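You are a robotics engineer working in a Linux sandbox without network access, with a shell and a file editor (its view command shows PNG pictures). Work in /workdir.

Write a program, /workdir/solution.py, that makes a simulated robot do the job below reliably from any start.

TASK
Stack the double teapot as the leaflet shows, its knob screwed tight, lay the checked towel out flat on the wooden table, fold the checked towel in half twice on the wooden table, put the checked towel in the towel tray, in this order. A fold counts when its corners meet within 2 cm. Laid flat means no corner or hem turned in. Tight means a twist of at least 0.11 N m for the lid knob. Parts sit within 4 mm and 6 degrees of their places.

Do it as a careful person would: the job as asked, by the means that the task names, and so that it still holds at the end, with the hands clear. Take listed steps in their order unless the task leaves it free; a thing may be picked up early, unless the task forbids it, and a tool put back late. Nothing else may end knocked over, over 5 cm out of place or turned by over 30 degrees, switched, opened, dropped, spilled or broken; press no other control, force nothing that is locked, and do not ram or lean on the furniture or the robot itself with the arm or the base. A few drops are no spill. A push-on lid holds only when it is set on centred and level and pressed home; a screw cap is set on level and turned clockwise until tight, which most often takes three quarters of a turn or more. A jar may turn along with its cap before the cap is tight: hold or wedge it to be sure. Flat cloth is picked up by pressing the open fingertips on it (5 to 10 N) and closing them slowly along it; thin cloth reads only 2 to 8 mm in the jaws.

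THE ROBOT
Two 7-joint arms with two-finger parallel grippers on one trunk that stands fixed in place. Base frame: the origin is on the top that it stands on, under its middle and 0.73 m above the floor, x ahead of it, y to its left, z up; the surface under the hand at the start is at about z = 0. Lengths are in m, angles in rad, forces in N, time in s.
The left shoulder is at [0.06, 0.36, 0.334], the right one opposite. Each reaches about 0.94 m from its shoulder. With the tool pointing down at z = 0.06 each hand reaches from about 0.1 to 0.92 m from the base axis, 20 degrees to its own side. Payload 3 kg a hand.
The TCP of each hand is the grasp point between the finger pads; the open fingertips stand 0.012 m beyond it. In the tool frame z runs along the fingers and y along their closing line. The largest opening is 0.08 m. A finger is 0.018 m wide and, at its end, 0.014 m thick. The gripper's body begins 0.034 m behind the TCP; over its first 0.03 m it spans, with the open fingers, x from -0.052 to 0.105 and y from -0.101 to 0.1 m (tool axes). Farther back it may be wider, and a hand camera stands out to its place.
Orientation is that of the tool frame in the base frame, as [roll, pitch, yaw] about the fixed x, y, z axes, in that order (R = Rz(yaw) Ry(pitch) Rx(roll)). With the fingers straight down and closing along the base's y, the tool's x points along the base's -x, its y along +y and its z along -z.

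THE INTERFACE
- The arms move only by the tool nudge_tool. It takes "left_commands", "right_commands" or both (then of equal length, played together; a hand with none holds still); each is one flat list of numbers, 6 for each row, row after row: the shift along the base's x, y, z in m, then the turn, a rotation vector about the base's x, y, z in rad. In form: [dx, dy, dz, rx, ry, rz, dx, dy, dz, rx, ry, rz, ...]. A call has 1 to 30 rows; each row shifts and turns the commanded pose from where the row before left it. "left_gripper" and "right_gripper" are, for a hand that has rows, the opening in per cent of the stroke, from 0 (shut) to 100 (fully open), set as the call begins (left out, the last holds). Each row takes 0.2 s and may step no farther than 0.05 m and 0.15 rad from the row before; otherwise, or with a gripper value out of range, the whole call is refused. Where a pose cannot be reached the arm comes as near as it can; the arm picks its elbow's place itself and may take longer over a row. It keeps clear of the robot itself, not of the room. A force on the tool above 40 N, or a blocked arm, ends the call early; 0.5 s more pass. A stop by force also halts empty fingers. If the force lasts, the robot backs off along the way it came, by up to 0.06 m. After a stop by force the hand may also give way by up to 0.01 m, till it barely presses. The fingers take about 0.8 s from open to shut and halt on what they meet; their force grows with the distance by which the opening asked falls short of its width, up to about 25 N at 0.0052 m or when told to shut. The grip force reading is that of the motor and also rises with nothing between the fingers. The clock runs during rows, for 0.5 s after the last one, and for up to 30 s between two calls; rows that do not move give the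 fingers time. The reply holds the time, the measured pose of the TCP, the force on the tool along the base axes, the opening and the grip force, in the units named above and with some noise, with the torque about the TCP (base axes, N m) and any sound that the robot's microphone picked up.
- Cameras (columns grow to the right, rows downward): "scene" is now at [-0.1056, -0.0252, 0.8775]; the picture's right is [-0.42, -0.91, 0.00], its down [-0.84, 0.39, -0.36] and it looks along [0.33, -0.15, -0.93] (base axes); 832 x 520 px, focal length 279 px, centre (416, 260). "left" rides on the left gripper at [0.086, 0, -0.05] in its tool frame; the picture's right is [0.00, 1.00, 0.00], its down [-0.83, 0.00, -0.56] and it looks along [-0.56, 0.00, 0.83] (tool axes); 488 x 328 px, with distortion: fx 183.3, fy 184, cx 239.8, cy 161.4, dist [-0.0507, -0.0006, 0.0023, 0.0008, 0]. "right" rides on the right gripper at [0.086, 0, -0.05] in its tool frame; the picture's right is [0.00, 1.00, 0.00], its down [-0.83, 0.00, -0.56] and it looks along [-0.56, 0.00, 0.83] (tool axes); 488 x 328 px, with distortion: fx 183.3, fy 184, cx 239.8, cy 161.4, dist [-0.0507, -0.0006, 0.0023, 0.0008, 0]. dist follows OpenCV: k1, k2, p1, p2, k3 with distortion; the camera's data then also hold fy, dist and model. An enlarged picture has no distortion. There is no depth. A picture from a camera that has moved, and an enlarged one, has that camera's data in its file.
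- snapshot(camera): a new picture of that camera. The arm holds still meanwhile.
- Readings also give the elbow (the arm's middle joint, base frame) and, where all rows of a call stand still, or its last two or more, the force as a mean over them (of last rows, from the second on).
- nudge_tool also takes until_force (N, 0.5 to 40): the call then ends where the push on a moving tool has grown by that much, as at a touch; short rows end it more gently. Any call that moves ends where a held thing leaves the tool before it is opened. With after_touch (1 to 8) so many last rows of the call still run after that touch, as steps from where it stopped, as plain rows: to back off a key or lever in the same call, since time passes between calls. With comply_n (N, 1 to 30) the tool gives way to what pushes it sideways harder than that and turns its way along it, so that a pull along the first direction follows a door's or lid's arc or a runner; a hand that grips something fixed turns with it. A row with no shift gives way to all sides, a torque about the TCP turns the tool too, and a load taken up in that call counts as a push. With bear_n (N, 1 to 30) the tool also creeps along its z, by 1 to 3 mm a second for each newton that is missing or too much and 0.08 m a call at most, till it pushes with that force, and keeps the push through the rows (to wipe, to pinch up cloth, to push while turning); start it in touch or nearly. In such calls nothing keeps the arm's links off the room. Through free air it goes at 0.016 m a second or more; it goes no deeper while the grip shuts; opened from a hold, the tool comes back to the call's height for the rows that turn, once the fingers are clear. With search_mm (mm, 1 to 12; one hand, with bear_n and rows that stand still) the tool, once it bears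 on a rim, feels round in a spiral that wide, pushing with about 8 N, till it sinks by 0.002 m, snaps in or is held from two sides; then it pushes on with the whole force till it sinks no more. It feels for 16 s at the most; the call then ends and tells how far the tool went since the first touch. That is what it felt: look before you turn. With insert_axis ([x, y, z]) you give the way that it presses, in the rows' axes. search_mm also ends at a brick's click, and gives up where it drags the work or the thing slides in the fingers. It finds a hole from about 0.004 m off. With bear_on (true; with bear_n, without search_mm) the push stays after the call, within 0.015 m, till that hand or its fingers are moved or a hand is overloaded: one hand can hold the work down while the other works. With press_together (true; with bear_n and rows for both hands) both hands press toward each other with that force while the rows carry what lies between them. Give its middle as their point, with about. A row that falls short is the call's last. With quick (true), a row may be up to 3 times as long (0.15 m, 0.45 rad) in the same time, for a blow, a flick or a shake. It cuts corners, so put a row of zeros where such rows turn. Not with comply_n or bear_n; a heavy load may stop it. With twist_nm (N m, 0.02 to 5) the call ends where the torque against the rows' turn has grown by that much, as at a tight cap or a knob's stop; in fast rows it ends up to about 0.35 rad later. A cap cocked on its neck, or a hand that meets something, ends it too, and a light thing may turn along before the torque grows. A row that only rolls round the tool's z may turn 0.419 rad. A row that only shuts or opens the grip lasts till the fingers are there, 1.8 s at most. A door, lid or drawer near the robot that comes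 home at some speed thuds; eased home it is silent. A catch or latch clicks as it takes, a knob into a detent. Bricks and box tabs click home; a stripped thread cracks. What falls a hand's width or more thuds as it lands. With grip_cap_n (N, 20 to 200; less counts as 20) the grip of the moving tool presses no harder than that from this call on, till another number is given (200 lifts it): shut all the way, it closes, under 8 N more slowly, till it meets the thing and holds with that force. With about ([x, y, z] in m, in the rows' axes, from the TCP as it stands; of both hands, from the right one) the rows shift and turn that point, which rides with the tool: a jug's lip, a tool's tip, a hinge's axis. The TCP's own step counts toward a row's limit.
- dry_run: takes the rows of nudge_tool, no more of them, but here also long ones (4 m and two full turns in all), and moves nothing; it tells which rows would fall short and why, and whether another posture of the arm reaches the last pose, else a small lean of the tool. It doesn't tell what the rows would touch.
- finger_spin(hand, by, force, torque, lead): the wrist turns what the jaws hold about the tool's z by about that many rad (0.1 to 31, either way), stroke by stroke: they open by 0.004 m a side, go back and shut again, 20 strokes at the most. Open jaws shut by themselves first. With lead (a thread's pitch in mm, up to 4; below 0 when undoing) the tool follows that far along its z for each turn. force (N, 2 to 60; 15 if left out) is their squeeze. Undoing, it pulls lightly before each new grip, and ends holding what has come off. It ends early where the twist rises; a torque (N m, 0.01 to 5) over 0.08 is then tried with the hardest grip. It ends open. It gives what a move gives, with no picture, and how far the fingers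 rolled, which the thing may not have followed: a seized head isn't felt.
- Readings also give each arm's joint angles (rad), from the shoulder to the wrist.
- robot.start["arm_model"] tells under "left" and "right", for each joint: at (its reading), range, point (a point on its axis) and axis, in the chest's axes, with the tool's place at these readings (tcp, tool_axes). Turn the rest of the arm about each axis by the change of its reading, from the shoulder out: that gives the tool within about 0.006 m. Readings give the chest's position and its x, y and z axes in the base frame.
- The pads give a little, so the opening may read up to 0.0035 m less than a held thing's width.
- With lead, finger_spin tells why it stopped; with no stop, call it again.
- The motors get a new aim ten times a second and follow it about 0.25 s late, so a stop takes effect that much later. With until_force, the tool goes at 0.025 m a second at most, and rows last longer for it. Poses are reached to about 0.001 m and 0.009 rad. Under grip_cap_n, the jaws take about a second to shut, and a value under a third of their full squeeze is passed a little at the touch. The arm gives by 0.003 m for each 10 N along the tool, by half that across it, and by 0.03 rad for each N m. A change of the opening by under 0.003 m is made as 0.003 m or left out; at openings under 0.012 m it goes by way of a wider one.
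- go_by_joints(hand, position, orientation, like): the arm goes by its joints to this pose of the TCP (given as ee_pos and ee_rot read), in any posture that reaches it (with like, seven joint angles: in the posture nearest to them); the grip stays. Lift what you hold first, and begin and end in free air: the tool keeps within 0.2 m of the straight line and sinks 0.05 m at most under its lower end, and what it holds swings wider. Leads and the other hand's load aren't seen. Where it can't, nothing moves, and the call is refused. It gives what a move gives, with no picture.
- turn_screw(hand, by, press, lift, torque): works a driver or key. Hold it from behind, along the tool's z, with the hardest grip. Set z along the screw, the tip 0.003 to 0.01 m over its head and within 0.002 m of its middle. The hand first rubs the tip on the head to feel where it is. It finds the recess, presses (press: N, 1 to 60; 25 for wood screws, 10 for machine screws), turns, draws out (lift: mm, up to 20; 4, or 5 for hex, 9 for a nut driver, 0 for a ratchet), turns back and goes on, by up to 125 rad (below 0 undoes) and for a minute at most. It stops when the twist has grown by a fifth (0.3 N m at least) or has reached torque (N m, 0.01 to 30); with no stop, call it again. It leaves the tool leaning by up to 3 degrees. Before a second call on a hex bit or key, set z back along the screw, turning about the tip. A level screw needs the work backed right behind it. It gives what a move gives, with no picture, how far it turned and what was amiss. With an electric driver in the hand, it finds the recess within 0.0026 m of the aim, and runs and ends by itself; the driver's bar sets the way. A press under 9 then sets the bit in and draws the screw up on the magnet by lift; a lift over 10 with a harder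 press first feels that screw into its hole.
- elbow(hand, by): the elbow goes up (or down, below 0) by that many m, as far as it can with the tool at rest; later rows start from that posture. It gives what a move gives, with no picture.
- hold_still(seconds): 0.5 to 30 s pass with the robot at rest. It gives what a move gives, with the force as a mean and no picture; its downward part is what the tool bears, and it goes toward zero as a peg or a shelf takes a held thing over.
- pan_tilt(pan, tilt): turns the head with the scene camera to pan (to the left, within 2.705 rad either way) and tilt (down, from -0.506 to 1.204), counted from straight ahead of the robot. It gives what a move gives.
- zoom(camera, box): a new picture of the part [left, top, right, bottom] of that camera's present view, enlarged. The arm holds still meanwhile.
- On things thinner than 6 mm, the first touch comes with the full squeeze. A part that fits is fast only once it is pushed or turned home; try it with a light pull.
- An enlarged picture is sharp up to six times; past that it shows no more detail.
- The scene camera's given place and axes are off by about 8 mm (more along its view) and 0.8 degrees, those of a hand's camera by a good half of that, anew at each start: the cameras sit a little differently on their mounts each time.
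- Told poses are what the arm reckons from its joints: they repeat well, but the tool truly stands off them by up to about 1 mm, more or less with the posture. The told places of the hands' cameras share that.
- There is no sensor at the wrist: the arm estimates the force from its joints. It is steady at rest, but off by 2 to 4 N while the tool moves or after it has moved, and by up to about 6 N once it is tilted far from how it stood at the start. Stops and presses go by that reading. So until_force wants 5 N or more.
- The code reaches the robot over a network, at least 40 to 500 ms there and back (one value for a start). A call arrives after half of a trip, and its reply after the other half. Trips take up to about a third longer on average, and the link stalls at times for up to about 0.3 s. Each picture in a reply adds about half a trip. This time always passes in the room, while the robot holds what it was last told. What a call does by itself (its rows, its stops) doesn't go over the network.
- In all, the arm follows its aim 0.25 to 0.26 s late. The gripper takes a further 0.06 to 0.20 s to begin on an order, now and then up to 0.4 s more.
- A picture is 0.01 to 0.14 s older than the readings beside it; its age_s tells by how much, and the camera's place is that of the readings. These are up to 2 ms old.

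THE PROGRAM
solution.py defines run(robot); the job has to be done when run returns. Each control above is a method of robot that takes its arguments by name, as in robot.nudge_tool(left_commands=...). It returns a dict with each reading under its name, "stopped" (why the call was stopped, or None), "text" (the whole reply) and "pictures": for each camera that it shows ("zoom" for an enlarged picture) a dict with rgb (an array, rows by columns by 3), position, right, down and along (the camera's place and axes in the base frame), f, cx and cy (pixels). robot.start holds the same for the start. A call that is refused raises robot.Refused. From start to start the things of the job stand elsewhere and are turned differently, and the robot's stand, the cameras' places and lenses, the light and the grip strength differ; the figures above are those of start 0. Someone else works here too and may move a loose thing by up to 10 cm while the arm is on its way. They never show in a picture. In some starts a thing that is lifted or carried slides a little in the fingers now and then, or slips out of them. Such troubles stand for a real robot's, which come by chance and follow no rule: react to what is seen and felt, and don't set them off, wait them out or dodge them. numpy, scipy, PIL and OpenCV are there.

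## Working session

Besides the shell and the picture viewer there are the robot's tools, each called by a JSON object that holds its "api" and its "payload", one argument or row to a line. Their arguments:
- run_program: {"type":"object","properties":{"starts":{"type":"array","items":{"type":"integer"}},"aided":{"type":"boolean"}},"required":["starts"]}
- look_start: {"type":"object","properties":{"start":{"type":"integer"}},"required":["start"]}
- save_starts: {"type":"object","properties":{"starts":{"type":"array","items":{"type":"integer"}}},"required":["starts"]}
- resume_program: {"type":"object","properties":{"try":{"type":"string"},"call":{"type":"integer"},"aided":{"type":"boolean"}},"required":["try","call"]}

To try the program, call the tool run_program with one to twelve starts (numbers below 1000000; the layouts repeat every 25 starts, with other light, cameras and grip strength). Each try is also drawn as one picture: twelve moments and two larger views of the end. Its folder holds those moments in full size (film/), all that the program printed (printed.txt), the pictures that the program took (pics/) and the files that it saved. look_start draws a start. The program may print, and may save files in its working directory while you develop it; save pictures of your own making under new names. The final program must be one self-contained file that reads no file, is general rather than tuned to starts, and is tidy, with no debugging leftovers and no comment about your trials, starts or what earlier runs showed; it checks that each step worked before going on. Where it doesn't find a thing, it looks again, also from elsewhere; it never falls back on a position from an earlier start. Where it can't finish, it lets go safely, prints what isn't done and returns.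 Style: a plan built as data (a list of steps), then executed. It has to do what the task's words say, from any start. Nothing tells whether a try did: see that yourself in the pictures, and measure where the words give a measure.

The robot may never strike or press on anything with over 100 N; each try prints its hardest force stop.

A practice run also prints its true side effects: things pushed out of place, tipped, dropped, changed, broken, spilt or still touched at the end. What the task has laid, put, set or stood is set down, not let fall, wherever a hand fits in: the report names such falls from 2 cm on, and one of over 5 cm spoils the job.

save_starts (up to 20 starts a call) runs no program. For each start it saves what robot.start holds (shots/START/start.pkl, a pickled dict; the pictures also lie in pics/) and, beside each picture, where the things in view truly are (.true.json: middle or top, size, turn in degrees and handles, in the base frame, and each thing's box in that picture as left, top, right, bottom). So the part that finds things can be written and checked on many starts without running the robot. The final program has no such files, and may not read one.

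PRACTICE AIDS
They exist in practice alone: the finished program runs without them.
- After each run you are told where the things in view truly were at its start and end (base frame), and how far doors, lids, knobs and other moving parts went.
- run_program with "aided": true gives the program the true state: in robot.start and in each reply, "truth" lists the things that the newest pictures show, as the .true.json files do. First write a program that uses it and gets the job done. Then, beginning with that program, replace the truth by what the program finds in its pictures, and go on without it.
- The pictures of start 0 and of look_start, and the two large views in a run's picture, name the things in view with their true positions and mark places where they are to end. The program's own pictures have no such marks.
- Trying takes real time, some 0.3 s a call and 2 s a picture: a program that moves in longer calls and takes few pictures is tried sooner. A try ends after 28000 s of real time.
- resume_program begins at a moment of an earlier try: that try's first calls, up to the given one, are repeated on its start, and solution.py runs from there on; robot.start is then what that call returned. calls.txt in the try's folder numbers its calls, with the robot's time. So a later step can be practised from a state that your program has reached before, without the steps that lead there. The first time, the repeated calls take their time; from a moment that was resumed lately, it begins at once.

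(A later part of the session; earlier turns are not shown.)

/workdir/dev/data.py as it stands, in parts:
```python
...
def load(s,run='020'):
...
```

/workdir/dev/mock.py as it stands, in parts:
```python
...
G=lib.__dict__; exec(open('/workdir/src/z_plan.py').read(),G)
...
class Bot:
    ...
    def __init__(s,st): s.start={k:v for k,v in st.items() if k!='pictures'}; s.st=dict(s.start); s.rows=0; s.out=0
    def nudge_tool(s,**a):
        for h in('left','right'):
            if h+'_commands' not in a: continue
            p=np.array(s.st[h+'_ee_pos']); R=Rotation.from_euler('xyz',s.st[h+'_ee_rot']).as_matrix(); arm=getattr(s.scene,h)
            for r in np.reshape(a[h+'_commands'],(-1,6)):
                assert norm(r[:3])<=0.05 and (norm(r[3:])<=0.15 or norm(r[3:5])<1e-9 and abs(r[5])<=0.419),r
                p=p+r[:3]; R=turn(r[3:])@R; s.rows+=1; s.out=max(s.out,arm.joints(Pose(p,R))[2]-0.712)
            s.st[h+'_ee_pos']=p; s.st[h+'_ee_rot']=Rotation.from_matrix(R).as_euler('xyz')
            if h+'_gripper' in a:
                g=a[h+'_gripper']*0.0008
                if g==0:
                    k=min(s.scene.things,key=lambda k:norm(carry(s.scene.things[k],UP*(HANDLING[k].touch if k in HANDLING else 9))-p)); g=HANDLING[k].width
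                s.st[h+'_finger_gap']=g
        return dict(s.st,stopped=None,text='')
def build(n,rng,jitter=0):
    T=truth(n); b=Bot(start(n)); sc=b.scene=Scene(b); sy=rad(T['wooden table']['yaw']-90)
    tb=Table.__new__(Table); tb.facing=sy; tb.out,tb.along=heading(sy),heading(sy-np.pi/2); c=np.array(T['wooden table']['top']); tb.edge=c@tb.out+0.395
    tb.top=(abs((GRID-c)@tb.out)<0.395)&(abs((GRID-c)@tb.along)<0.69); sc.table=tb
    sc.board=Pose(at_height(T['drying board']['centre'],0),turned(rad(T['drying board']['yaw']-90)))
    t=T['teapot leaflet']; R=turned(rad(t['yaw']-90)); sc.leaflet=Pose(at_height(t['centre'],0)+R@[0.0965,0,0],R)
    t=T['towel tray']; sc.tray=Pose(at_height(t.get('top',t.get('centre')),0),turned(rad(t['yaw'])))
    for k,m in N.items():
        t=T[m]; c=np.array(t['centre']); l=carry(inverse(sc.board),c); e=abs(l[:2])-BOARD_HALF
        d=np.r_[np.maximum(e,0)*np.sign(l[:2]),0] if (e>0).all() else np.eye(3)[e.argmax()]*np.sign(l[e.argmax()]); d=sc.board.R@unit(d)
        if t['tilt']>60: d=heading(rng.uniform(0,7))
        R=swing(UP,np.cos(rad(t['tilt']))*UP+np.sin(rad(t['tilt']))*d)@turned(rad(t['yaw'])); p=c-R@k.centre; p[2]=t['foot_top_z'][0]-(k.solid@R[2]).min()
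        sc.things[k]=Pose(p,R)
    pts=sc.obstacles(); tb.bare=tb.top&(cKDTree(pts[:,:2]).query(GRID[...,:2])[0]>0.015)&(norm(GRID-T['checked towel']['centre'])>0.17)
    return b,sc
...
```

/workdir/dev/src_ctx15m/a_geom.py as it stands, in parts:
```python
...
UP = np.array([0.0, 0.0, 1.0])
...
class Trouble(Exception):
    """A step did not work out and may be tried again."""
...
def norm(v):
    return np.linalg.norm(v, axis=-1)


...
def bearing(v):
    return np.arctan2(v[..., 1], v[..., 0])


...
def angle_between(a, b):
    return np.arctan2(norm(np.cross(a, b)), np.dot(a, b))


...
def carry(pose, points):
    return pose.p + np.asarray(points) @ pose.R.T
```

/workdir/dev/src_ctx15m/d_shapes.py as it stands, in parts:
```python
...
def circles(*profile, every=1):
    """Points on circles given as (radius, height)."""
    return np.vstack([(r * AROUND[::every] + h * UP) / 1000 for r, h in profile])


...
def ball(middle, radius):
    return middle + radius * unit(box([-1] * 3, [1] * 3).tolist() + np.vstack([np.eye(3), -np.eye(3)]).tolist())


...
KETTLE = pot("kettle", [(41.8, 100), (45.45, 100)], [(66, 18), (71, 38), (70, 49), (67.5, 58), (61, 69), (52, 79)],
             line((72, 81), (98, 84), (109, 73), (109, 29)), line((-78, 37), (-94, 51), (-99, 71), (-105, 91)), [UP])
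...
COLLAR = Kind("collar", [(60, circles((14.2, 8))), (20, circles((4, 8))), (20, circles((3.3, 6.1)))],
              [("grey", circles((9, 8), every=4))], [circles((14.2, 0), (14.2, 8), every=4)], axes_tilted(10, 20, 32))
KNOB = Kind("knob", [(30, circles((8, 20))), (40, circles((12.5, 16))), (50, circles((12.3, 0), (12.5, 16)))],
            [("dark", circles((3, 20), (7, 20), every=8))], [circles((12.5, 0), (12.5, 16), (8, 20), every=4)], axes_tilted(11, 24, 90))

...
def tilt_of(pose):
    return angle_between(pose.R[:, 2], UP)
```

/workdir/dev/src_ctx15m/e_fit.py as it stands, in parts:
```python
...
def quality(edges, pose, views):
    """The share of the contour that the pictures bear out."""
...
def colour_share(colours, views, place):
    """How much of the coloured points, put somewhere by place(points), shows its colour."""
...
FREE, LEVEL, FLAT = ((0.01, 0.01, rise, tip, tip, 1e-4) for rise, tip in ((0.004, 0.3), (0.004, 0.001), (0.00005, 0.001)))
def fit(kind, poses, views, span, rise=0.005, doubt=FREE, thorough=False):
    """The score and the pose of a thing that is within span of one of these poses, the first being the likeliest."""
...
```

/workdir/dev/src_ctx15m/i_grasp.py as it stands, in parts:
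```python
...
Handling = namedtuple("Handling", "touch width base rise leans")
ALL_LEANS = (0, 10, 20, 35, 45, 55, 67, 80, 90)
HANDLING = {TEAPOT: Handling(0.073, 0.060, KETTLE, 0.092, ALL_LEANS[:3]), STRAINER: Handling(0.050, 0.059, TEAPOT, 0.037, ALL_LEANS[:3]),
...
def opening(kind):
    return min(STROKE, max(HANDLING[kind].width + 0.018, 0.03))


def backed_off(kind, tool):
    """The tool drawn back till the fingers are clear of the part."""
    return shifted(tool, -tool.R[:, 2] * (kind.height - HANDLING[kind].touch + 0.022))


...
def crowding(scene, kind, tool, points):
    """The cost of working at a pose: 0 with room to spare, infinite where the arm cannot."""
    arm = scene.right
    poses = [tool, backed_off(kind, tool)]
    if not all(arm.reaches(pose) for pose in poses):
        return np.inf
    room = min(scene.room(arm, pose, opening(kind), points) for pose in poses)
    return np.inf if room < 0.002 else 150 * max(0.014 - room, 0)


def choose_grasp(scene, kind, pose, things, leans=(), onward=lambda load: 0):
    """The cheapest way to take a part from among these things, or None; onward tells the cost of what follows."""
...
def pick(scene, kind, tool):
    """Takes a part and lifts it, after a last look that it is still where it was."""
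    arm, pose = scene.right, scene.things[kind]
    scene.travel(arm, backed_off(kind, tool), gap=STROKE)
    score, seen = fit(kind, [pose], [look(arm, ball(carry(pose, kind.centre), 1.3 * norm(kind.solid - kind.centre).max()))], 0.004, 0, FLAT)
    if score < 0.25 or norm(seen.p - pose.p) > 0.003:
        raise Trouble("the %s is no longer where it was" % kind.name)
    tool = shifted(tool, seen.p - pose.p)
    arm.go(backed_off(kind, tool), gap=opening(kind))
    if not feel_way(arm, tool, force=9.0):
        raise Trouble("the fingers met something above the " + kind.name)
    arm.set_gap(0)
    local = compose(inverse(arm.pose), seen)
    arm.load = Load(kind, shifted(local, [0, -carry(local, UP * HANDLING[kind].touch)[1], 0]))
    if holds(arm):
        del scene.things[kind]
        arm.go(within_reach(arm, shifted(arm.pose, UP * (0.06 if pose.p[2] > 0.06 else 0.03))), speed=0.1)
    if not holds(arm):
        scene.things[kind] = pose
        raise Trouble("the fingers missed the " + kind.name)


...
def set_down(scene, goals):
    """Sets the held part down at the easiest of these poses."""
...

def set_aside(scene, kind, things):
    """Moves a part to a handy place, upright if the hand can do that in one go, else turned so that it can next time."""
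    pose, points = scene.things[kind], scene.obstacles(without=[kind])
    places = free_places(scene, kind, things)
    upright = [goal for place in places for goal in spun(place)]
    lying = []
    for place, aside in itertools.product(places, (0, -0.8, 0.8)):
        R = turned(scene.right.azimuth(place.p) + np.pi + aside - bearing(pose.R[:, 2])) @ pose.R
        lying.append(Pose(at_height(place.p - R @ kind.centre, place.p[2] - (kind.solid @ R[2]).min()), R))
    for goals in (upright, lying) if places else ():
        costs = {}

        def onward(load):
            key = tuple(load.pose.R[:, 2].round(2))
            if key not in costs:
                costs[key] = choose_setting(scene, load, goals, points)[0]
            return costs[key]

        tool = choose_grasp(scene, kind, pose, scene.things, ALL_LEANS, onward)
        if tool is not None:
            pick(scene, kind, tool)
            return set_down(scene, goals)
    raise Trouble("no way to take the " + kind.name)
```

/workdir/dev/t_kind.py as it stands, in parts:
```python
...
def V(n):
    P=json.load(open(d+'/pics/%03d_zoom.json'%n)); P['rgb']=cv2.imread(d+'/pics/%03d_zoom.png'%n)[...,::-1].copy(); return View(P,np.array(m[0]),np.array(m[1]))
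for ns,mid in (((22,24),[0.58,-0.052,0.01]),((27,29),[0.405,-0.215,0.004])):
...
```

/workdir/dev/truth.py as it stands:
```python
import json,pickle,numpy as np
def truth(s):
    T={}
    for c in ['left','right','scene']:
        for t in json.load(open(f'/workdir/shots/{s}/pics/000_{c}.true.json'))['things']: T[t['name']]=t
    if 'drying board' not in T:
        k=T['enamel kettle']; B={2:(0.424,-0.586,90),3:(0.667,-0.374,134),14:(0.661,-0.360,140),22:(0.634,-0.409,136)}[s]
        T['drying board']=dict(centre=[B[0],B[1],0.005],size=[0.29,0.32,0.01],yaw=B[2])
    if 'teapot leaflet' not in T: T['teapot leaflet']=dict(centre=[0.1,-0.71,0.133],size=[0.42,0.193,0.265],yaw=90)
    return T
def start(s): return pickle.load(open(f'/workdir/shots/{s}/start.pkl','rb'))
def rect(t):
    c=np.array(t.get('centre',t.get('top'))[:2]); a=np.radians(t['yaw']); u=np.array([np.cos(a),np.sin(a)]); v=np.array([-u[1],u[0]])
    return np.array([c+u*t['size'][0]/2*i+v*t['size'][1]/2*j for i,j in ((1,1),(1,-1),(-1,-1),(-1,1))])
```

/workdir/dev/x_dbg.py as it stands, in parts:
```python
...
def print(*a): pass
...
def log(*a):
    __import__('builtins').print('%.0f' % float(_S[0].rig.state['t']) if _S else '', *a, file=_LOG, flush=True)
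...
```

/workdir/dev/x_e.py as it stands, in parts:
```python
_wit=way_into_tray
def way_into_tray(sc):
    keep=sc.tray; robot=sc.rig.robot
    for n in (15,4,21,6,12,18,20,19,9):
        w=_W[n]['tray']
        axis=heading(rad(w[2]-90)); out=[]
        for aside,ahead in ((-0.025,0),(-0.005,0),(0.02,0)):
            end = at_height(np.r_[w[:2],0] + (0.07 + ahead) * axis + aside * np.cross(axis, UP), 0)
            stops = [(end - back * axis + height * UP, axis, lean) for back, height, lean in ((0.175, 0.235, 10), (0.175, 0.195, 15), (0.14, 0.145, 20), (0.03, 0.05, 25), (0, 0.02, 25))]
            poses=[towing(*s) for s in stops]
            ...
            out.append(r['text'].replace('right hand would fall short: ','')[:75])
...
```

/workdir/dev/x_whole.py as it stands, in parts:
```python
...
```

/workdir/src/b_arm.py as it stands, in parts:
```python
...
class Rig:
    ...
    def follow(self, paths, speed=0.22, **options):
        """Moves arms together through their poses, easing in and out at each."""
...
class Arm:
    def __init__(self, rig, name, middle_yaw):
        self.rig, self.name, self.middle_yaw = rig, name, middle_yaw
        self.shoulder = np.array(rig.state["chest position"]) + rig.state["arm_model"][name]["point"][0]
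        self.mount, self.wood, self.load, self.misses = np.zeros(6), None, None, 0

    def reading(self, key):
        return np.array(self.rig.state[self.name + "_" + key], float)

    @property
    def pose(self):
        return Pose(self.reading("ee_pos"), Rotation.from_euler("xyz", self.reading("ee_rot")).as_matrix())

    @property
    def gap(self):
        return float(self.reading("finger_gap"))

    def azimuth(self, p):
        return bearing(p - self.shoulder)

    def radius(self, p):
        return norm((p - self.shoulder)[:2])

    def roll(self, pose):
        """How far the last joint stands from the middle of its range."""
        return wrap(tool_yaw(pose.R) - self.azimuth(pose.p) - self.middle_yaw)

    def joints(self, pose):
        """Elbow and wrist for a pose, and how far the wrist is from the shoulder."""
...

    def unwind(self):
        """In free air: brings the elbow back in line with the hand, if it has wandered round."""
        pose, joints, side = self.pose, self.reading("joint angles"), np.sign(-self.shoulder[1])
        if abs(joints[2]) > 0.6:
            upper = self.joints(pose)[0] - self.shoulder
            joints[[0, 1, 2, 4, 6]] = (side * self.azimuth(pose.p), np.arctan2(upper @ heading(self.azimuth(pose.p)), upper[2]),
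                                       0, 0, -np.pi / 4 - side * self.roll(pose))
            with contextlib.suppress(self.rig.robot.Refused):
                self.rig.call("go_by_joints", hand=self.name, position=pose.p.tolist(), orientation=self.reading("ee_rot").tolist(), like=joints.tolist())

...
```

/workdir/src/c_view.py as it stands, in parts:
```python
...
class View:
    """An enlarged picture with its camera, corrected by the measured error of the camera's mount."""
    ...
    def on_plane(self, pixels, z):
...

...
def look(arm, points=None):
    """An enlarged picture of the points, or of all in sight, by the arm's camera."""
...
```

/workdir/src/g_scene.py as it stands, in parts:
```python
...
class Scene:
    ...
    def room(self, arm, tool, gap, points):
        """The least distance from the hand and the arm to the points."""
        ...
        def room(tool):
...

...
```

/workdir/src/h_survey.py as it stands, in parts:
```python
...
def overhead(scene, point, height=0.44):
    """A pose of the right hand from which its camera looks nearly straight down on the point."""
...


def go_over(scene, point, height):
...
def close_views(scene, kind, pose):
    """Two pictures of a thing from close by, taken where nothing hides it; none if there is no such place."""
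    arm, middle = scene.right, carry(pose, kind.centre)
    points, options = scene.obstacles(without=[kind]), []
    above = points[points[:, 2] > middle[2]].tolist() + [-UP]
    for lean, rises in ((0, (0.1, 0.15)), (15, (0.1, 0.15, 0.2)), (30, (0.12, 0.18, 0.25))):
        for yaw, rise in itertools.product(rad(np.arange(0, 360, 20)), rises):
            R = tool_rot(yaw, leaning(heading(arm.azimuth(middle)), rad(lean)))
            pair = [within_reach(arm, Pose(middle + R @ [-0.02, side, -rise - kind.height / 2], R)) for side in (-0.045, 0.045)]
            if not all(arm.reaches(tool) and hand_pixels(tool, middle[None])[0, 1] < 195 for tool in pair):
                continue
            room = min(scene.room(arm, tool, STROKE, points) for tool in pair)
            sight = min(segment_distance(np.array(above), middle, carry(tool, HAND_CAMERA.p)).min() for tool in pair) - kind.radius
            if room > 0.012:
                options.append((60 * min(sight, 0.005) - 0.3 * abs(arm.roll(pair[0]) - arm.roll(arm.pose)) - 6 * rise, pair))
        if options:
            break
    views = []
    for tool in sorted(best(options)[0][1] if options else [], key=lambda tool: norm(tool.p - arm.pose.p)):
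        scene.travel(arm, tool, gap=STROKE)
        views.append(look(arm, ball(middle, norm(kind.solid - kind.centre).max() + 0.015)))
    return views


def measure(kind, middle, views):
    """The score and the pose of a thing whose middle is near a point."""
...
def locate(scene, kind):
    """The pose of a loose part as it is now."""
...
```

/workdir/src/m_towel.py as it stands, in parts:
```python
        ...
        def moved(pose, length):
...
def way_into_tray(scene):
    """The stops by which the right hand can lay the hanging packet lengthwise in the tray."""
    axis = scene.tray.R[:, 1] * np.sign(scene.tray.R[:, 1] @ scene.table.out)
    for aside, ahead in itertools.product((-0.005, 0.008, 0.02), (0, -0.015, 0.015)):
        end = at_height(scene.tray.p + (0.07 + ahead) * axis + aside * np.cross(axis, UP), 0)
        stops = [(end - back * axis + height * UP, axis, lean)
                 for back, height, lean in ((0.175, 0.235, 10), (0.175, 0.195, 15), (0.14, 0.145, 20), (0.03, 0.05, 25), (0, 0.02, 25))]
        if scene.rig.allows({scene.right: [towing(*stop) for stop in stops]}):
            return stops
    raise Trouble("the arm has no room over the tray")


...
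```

View /workdir/pics/m0.png

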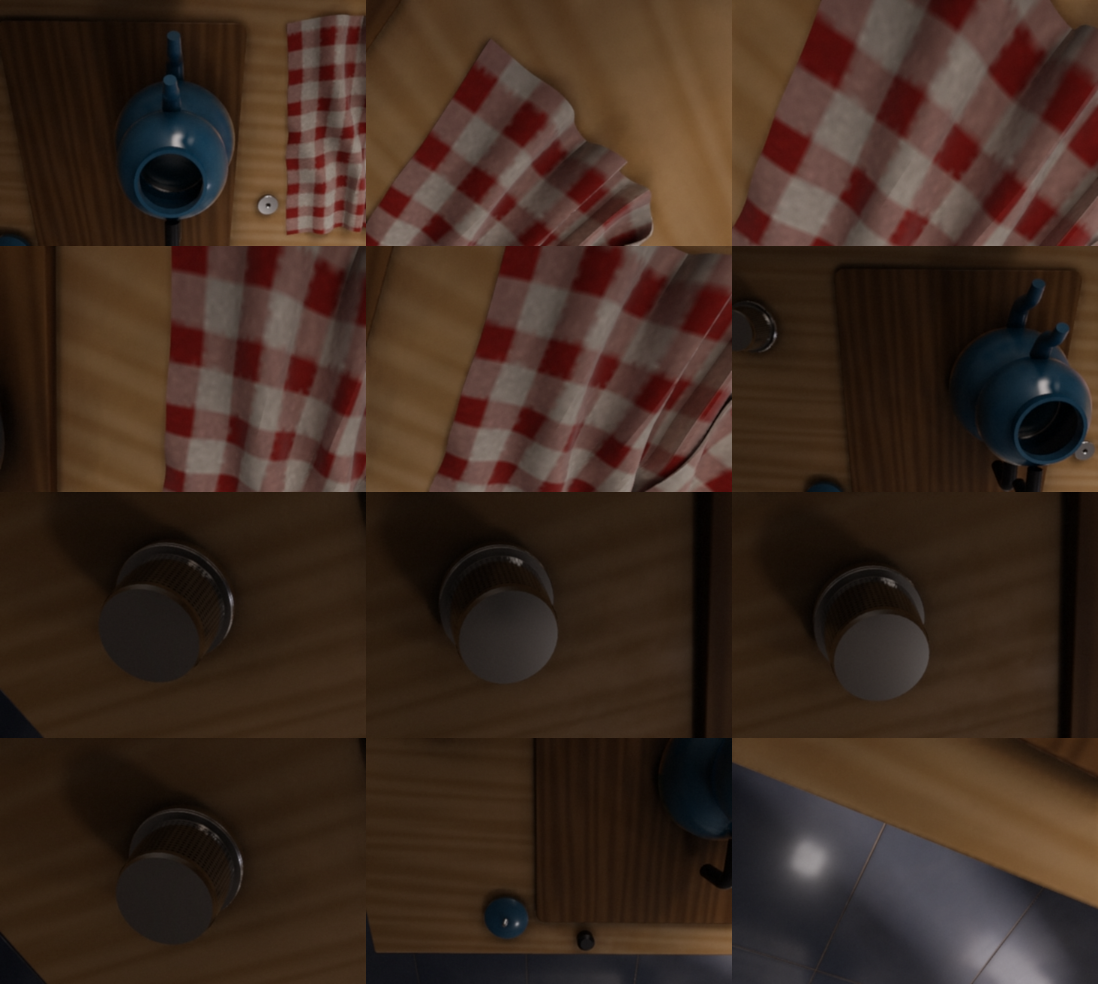

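```bash
cd /workdir; ./mk; head -c 700 dev/lib.py; python dev/mock.py 3 18 2 10 2>&1 | tail; for s in 103 118 102 110; do for d in runs/*_start$s; do echo $d; grep -v spike $d/log.txt | head -7 | cut -c1-170; done; done
```

```text
import glob,sys
sys.path[:0]=['/workdir/dev']
for _f in sorted(glob.glob('/workdir/src/[a-y]_*.py')): exec(compile(open(_f).read(),_f,'exec'),globals())
from data import load,mont,pic
np.set_printoptions(precision=4,suppress=True,linewidth=170)
def table_of(st):
    from truth import truth
    w=truth(st%25)['wooden table']; f=rad(w['yaw']-90); tb=Table.__new__(Table); tb.facing=f; tb.out,tb.along=heading(f),heading(f-np.pi/2); tb.edge=np.array(w['top'])@tb.out+0.402; return tb
3 co35/3 te0/1 st10/10 li10/11 co0/32 kn10/10 rows 390 out 0.000 11s
18 TROUBLE no way to take the strainer rows 19 out 0.000 1s
2 te0/0 st0/14 li0/19 co0/0 kn0/0 rows 279 out 0.000 6s
10 te0/0 st0/0 li0/0 co0/0 kn10/10 rows 290 out 0.000 7s
runs/112_start103
32 TROUBLE move parts that would  | no way to take the collar c16-20
41 TROUBLE move parts that would  | no way to take the collar c22-26
49 TROUBLE move parts that would  | no way to take the collar c28-32
57 TROUBLE move parts that would  | no way to take the collar c34-38
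runs/112_start118
42 TROUBLE move parts that would  | no way to take the strainer c24-28
49 TROUBLE move parts that would  | no way to take the strainer c30-34
56 TROUBLE move parts that would  | no way to take the strainer c36-40
62 TROUBLE move parts that would  | no way to take the strainer c42-46
runs/112_start102
186    call 100  ['right(row 3: joint 1 at its end (1 is at the shoulder); short by 0.003 m and 0.0'] [0.3602, -0.83, 0.108]
186 TROUBLE put the collar on the  | the right arm falls short c97-100
190    call 103  ['right(row 1: joint 1 at its end (1 is at the shoulder); short by 0.01 m and 0.0 '] [0.3595, -0.8303, 0.1466]
190 TROUBLE put the collar on the  | the right arm falls short c102-103
194    call 106  ['right(row 1: joint 1 at its end (1 is at the shoulder); short by 0.009 m and 0.0'] [0.3594, -0.832, 0.1758]
194 TROUBLE put the collar on the  | the right arm falls short c105-106
198    call 109  ['right(row 2: joint 1 at its end (1 is at the shoulder); short by 0.035 m and 0.0'] [0.3588, -0.8346, 0.1965]
runs/112_start110
75    call 47 in row 3 (right hand): the held thing left the tool; the commanded pose  [] [0.4198, -0.7719, 0.0865]
75 TROUBLE put the strainer in th | stopped in row 3 (right hand): the held thing left the tool; the commanded pose is now the c37-47
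207 TROUBLE put the knob on the st | the knob is no longer where it was c124-130
217 TROUBLE put the knob on the st | the knob is no longer where it was c132-138
229 TROUBLE put the knob on the st | the knob is no longer where it was c140-146
240 TROUBLE put the knob on the st | the knob is no longer where it was c148-154
251 TROUBLE put the knob on the st | the knob is no longer where it was c156-162
```

```bash
cd /workdir; cat > dev/t_ng.py <<'E'
import sys; sys.path.insert(0,'/workdir/dev')
import mock; from mock import *
n=int(sys.argv[1]); k={x.name:x for x in N}[sys.argv[2]]
b,sc=build(n,np.random.default_rng(0)); sc.rig.follow({sc.right:[overhead(sc,sc.things[KETTLE].p,0.25)]})
for kk,p in sc.things.items(): print(kk.name,p.p,round(np.degrees(tilt_of(p))),round(np.degrees(bearing(p.R[:,2]))),'r',round(sc.right.radius(p.p),3))
pose=sc.things[k]; _c=G['crowding']; R=[]
def cr(scene,kind,tool,points):
    arm=scene.right; ps=[tool,backed_off(kind,tool)]
    R.append((round(max(arm.joints(p)[2] for p in ps),3),round(np.degrees(arm.roll(tool))),round(min(scene.room(arm,p,opening(kind),points) for p in ps),3),round(np.degrees(angle_between(tool.R[:,2],-UP))),round(np.degrees(angle_between(-tool.R[:,2],pose.R[:,2])))))
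    return _c(scene,kind,tool,points)
G['crowding']=cr
print(choose_grasp(sc,k,pose,sc.things,ALL_LEANS) is not None)
for r in sorted(R,key=lambda r:max(r[0]-0.712,0)+max(0.002-r[2],0)+(abs(r[1])>152))[:12]: print(r)
E
python dev/t_ng.py 18 strainer
```

```text
kettle [ 0.581 -0.327  0.01 ] 0 0 r 0.522
teapot [ 0.7158 -0.5034  0.0013] 11 -47 r 0.671
strainer [ 0.9008 -0.3638  0.0016] 80 -105 r 0.841
lid [ 0.791 -0.29   0.01 ] 0 0 r 0.734
knob [ 0.657 -0.149  0.01 ] 0 0 r 0.633
collar [ 0.739 -0.226  0.01 ] 0 0 r 0.692
False
(np.float64(0.744), 34, np.float64(0.009), 13, 67)
(np.float64(0.744), -146, np.float64(0.009), 13, 67)
(np.float64(0.745), 34, np.float64(0.014), 13, 67)
(np.float64(0.745), -146, np.float64(0.014), 13, 67)
(np.float64(0.745), 34, np.float64(0.019), 13, 67)
(np.float64(0.745), -146, np.float64(0.019), 13, 67)
(np.float64(0.744), 34, np.float64(-0.003), 25, 55)
(np.float64(0.744), -146, np.float64(-0.003), 25, 55)
(np.float64(0.75), 34, np.float64(0.019), 0, 80)
(np.float64(0.75), -146, np.float64(0.019), 0, 80)
(np.float64(0.744), 34, np.float64(-0.005), 25, 55)
(np.float64(0.744), -146, np.float64(-0.005), 25, 55)
```

```bash
cd /workdir; python - <<'E'
import sys; sys.path.insert(0,'/workdir/dev')
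from truth import truth
print(truth(18)['tea strainer']); print(truth(3)['knob collar'])
E
sed -i "s/p\[2\]=t\['foot_top_z'\]\[0\]-/p[2]=max(t['foot_top_z'][0],0)-/" dev/mock.py; python dev/t_ng.py 18 strainer | tail -13 | sed 's/np.float64//g'; ls runs/112_start118/pics/*.png | xargs -n1 basename | sed 's/_zoom.png//' | tr '\n' ' ';  ls runs/112_start103/pics/*.png | xargs -n1 basename | sed 's/_zoom.png//' | tr '\n' ' '; ls runs/112_start110/pics/*.png | xargs -n1 basename | sed 's/_zoom.png//' | tr '\n' ' '
```

```text
{'name': 'tea strainer', 'centre': [0.894, -0.39, 0.026], 'size': [0.059, 0.059, 0.055], 'yaw': -139.0, 'tilt': 80, 'foot_top_z': [-0.019, 0.071], 'box': [430, 87, 446, 108]}
{'name': 'knob collar', 'centre': [0.852, -0.325, 0.011], 'size': [0.029, 0.028, 0.008], 'yaw': -171.0, 'tilt': 32, 'foot_top_z': [-0.003, 0.025], 'box': [388, 111, 394, 117]}
True
((0.702), 38, (0.007), 19, 67)
((0.702), -142, (0.007), 19, 67)
((0.707), 40, (-0.007), 28, 55)
((0.707), -140, (-0.007), 28, 55)
((0.716), 41, (-0.01), 37, 45)
((0.716), -139, (-0.01), 37, 45)
((0.717), -139, (-0.011), 37, 45)
((0.717), 41, (-0.012), 37, 45)
((0.717), 42, (-0.014), 37, 45)
((0.717), -138, (-0.014), 37, 45)
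((0.743), 34, (0.017), 13, 67)
((0.743), -146, (0.017), 13, 67)
000_left.png 000_right.png 000_scene.png 002 005 006 007 008 009 011 014 016 019 022 024 027 029 031 034 039 041 046 048 053 055 000_left.png 000_right.png 000_scene.png 002 005 006 007 008 009 011 014 016 019 022 024 029 031 036 038 043 045 000_left.png 000_right.png 000_scene.png 002 005 006 007 008 009 011 014 016 019 022 024 027 034 043 045 048 050 053 063 065 068 070 072 075 078 080 083 090 099 101 104 106 108 115 123 126 128 130 133 140 148 150 152 154 157 161 163 165 170 172 174 179 181 183 188 190 192 
```

```bash
cd /workdir; cat >> dev/t_ng.py <<'E'
E
python - <<'E'
s=open('/workdir/dev/t_ng.py').read()
s=s.replace("for kk,p in","""if len(sys.argv)>3:
    import json
    d='/workdir/runs/'+sys.argv[3]; m=json.load(open(d+'/mount.json'))
    def V(n):
        P=json.load(open(d+'/pics/%03d_zoom.json'%n)); P['rgb']=cv2.imread(d+'/pics/%03d_zoom.png'%n)[...,::-1].copy(); return View(P,np.array(m[0]),np.array(m[1]))
    G['fit']=_fit; G['quality']=_q; s,sc.things[k]=measure(k,np.array(truth(n)[N[k]]['centre']),[V(int(x)) for x in sys.argv[4:]]); print(s)
for kk,p in""",1).replace("import mock;","import lib; _fit=lib.fit; _q=lib.quality\nimport mock;")
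open('/workdir/dev/t_ng.py','w').write(s)
E
python dev/t_ng.py 18 strainer 112_start118 29 31 | sed 's/np.float64//g' | head -14;  python dev/t_ng.py 3 collar 112_start103 22 24 | sed 's/np.float64//g' | head -16
python - <<'E'
import cv2,numpy as np
ims=[cv2.resize(cv2.imread('runs/112_start%d/pics/%03d_zoom.png'%n),(366,246)) for n in ((118,5),(118,29),(103,5),(103,22),(110,150),(110,154))]
cv2.imwrite('pics/m0.png',np.vstack([np.hstack(ims[i:i+3]) for i in (0,3)]))
E
```

```text
0.41304171227779274
kettle [ 0.581 -0.327  0.01 ] 0 0 r 0.522
teapot [ 0.7158 -0.5034  0.0063] 11 -47 r 0.671
strainer [ 0.8731 -0.3715  0.0207] 79 -42 r 0.813
lid [ 0.791 -0.29   0.01 ] 0 0 r 0.734
knob [ 0.657 -0.149  0.01 ] 0 0 r 0.633
collar [ 0.739 -0.226  0.01 ] 0 0 r 0.692
False
((0.713), -83, (0.022), 18, 90)
((0.713), 97, (0.025), 18, 90)
((0.717), -83, (0.025), 18, 90)
((0.717), 97, (0.029), 18, 90)
((0.721), -83, (0.026), 18, 90)
((0.721), 97, (0.03), 18, 90)
0.8053097201187854
kettle [ 0.605 -0.349  0.01 ] 0 0 r 0.545
teapot [ 0.7505 -0.5525  0.0006] 1 -46 r 0.717
strainer [ 0.862 -0.429  0.   ] 0 0 r 0.805
lid [ 0.7997 -0.2662  0.008 ] 18 44 r 0.746
knob [ 0.54  -0.245  0.   ] 0 0 r 0.494
collar [ 0.8504 -0.3258  0.0075] 32 49 r 0.791
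False
((0.691), 1, (0.001), 13, 45)
((0.692), -11, (-0.002), 9, 35)
((0.669), -11, (-0.002), 16, 45)
((0.705), 13, (-0.002), 25, 55)
((0.717), 13, (-0.002), 16, 45)
((0.676), 1, (-0.008), 23, 55)
((0.651), -10, (-0.008), 25, 55)
((0.731), 14, (-0.002), 9, 35)
```

View /workdir/pics/m0.png

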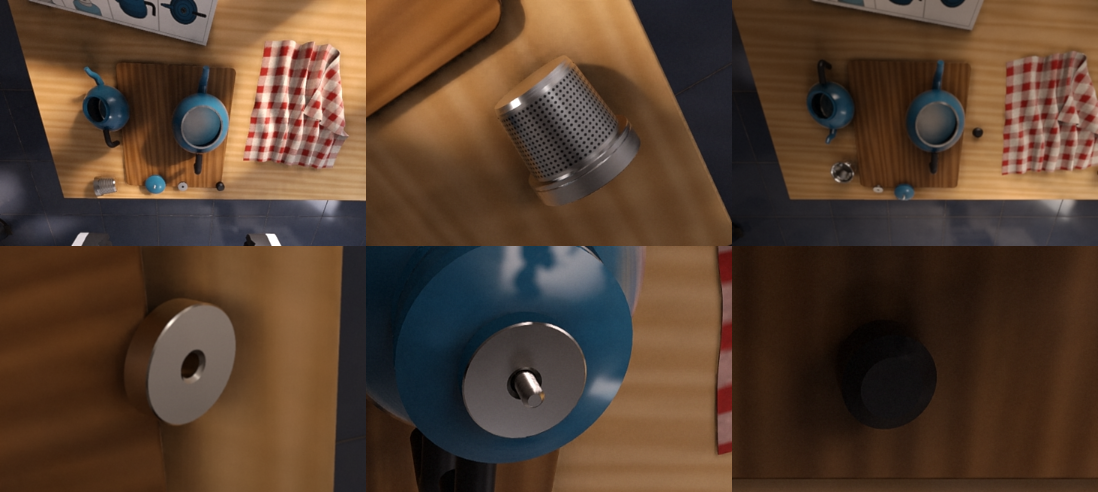

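```bash
cd /workdir; cat > dev/t_kind.py <<'E'
import sys; sys.path.insert(0,'/workdir/dev')
from t_corner import *
d='/workdir/runs/112_start110'; m=json.load(open(d+'/mount.json'))
def V(n):
    P=json.load(open(d+'/pics/%03d_zoom.json'%n)); P['rgb']=cv2.imread(d+'/pics/%03d_zoom.png'%n)[...,::-1].copy(); return View(P,np.array(m[0]),np.array(m[1]))
from truth import truth
mid=np.array(truth(10)['lid knob']['centre']); print(mid)
v=V(152); mid=v.on_plane(np.array([244,164.]),0.02); print(mid)
for ns in ((152,154,157),(161,163,165),(170,172,174)):
    vs=[V(n) for n in ns]
    s,p=measure(KNOB,mid,vs[:2]); print(ns,round(s,2),p.p,round(np.degrees(tilt_of(p))),'collar',round(measure(COLLAR,mid,vs[:2])[0],2))
    s,q=fit(KNOB,[p],vs[2:],0.004,0,FLAT); print('  last',round(s,2),q.p-p.p,quality(KNOB.edges,q,vs[2:]),colour_share(KNOB.colours,vs[2:],lambda x:carry(q,x)), vs[2].rgb.mean())
cv2.imwrite('/workdir/pics/m0.png',np.hstack([np.clip(v.rgb*3,0,255)[...,::-1] for v in vs[1:]]))
E
python dev/t_kind.py
```

```text
[ 0.525 -0.57   0.02 ]
[ 0.5242 -0.5645  0.02  ]
(152, 154, 157) 0.69 [ 0.5254 -0.5701  0.0102] 0 collar 0.44
  last 0.17 [ 0.0005 -0.0007 -0.    ] 0.6952402043778731 0.0 40.215767
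(161, 163, 165) 0.75 [ 0.5257 -0.5708  0.0106] 0 collar 0.4
  last 0.18 [ 0.0005 -0.0004 -0.0001] 0.7353531333633461 0.0 40.335945
(170, 172, 174) 0.69 [ 0.5254 -0.5705  0.0102] 1 collar 0.37
  last 0.18 [0.0002 0.     0.    ] 0.7215320192089365 0.0 39.831383[ WARN:0@12.049] global loadsave.cpp:1063 imwrite_ Unsupported depth image for selected encoder is fallbacked to CV_8U.
```

View /workdir/pics/m0.png

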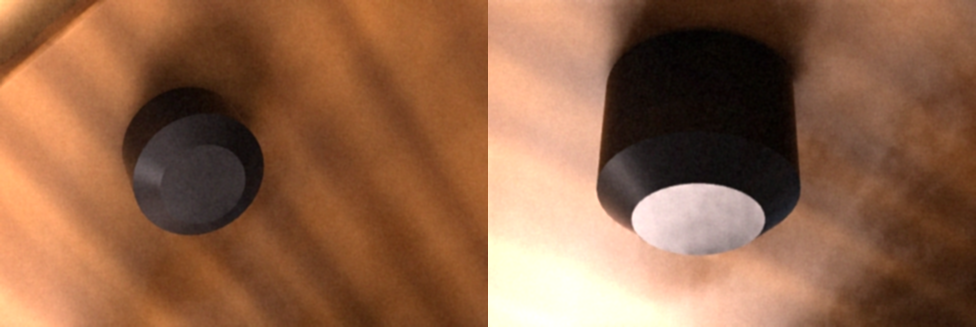

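```bash
cd /workdir; python - <<'E'
import sys; sys.path.insert(0,'/workdir/dev'); from sub import sub
sub('i_grasp','''    score, seen = fit(kind, [pose], [look(arm, ball(carry(pose, kind.centre), 1.3 * norm(kind.solid - kind.centre).max()))], 0.004, 0, FLAT)
    if score < 0.25 or norm(seen.p - pose.p) > 0.003:
''','''    views = [look(arm, ball(carry(pose, kind.centre), 1.3 * norm(kind.solid - kind.centre).max()))]
    seen = fit(kind, [pose], views, 0.004, 0, FLAT)[1]
    if quality(kind.edges, seen, views) < 0.27 or norm(seen.p - pose.p) > 0.003:
''')
sub('d_shapes','[("dark", circles((3, 20), (7, 20), every=8))]','[("dark", circles((3, 20), (7, 20), (10, 18), every=8))]')
sub('i_grasp','ALL_LEANS = (0, 10, 20, 35, 45, 55, 67, 80, 90)','ALL_LEANS = (0, 10, 20, 35, 45, 55, 67, 80, 90, 100, 110)')
sub('i_grasp','return np.inf if room < 0.002 else 150 * max(0.014 - room, 0)','return np.inf if room < -0.001 else 150 * max(0.014 - room, 0) + 5 * (room < 0.002)')
sub('b_arm','''    def unwind(self):
        """In free air: brings the elbow back in line with the hand, if it has wandered round."""
        pose, joints, side = self.pose, self.reading("joint angles"), np.sign(-self.shoulder[1])
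        if abs(joints[2]) > 0.6:
''','''    @property
    def winding(self):
        return abs(self.reading("joint angles")[2])

    def unwind(self):
        """In free air: brings the elbow back in line with the hand, if it has wandered round."""
        pose, joints, side = self.pose, self.reading("joint angles"), np.sign(-self.shoulder[1])
        if self.winding > 0.6:
''')
sub('h_survey','''    arm, middle = scene.right, carry(pose, kind.centre)
    points, options''','''    arm, middle = scene.right, carry(pose, kind.centre)
    if arm.winding > 1.2:
        go_over(scene, middle, 0.38)
    points, options''')
sub('i_grasp','''def set_aside(scene, kind, things):
    """Moves a part to a handy place, upright if the hand can do that in one go, else turned so that it can next time."""''','''def set_aside(scene, kind, things, hemmed_in=False):
    """Moves a part to a handy place, upright if the hand can do that in one go, else turned so that it can next time.
    If it cannot be taken at all, its nearest neighbour is moved."""''')
sub('i_grasp','''            return set_down(scene, goals)
    raise Trouble("no way to take the " + kind.name)
''','''            return set_down(scene, goals)
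    others = [other for other in scene.things if other is not kind and other not in scene.stacked and norm(scene.things[other].p - pose.p) < 0.2]
    if hemmed_in or not others:
        raise Trouble("no way to take the " + kind.name)
    neighbour = min(others, key=lambda other: norm(scene.things[other].p - pose.p) - other.radius)
    locate(scene, neighbour)
    return set_aside(scene, neighbour, things, True)
''')
sub('m_towel','itertools.product((-0.005, 0.008, 0.02), (0, -0.015, 0.015))','itertools.product((-0.005, 0.008, 0.02, 0.03), (0, -0.015, 0.015))')
E
sed -i "s/    def nudge_tool(s,\*\*a):/    def go_by_joints(s,**a): return {}\n    def nudge_tool(s,**a):/" dev/mock.py
./mk; python dev/t_ng.py 18 strainer 112_start118 29 31 | sed 's/np.float64//g' | sed -n 8,11p; python dev/mock.py 3 18 1 14 19 22 | tail
```

```text
True
((0.7), -84, (0.005), 26, 100)
((0.7), 96, (0.017), 26, 100)
((0.717), -83, (0.025), 18, 90)
3 co35/3 te0/1 st10/10 li10/11 co0/32 kn10/10 rows 394 out 0.000 12s
18 st80/15 te0/11 st0/0 li0/0 co0/0 kn0/0 rows 380 out 0.000 12s
1 co10/10 te0/0 st0/0 li0/0 co0/0 kn0/0 rows 347 out 0.000 14s
14 te0/1 st0/0 li0/15 co0/0 kn0/0 rows 278 out 0.000 5s
19 te0/11 st10/10 li0/0 co0/0 kn0/0 rows 303 out 0.000 8s
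22 te0/0 st10/10 li0/0 co0/0 kn0/0 rows 286 out 0.000 6s
```

```bash
cd /workdir; cat > s3 <<'E'
#!/usr/bin/env python
# s3 RUN: one compact block per start
import sys,glob,re
for d in sorted(glob.glob('/workdir/runs/%s_start*'%sys.argv[1]),key=lambda d:int(d.split('start')[1])):
    out=[]; last=None
    for l in open(d+'/log.txt'):
        l=l.strip(); m=None
        if 'TROUBLE' in l: m='\n   !'+re.sub(r'^\d+ TROUBLE ','',l)[:130]+'\n   '
        elif 'survey' in l or 'Error' in l or 'Traceback' in l: m=l[:100]
        elif 'meet' in l or 'at its end' in l: m='<'+re.search(r'call \d+',l).group(0)+(' meet>' if 'meet' in l else ' limit>')
        elif ' TRAY ' in l: m='TRAY '+l.split('TRAY ')[1].split()[0]
        elif ' F2 ' in l: m='F2:'+l.split(' F2 ')[1].split()[0]
        elif ' F1 ' in l: m='F1'+''.join(l.split(' F1 ')[1].split()[:2])+'w'+'/'.join(re.search(r'\[(\d+) +\d+ +(\d+)',l).groups()) if not any(o.startswith('F1') for o in out[-3:]) else None
        elif re.search(r' e[+-]\d',l): m=l.split()[-1]
        elif ' open ' in l: m='open'+l.split(' open ')[1].split()[0]
        if m and m!=last: out.append(m)
        last=m or last
    print(d.split('start')[1],' '.join(out[:int(sys.argv[2]) if len(sys.argv)>2 else 22]).replace('\n    \n','\n'))
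E
chmod +x s3; ./s3 171 | head -8 | cut -c1-250; : > dev/x_e.py; ./mx dev/x_w.py dev/x_whole.py
```

```text
106 open1.0 e+1.5 e-4.8 F1[-34,24,0][4,20,0]w145/165 F2:39 F2:38 F2:37 TRAY 39
107 open1.0 e+1.6 e-3.5 <call 239 meet> 
   !fold the towel once | the left arm falls short c219-239
    <call 243 meet> 
   !backing off | the left arm falls short c239-243
    <call 244 meet> 
   !fold the towel once | the left arm falls short c243-244
    <call 248 meet> 
```

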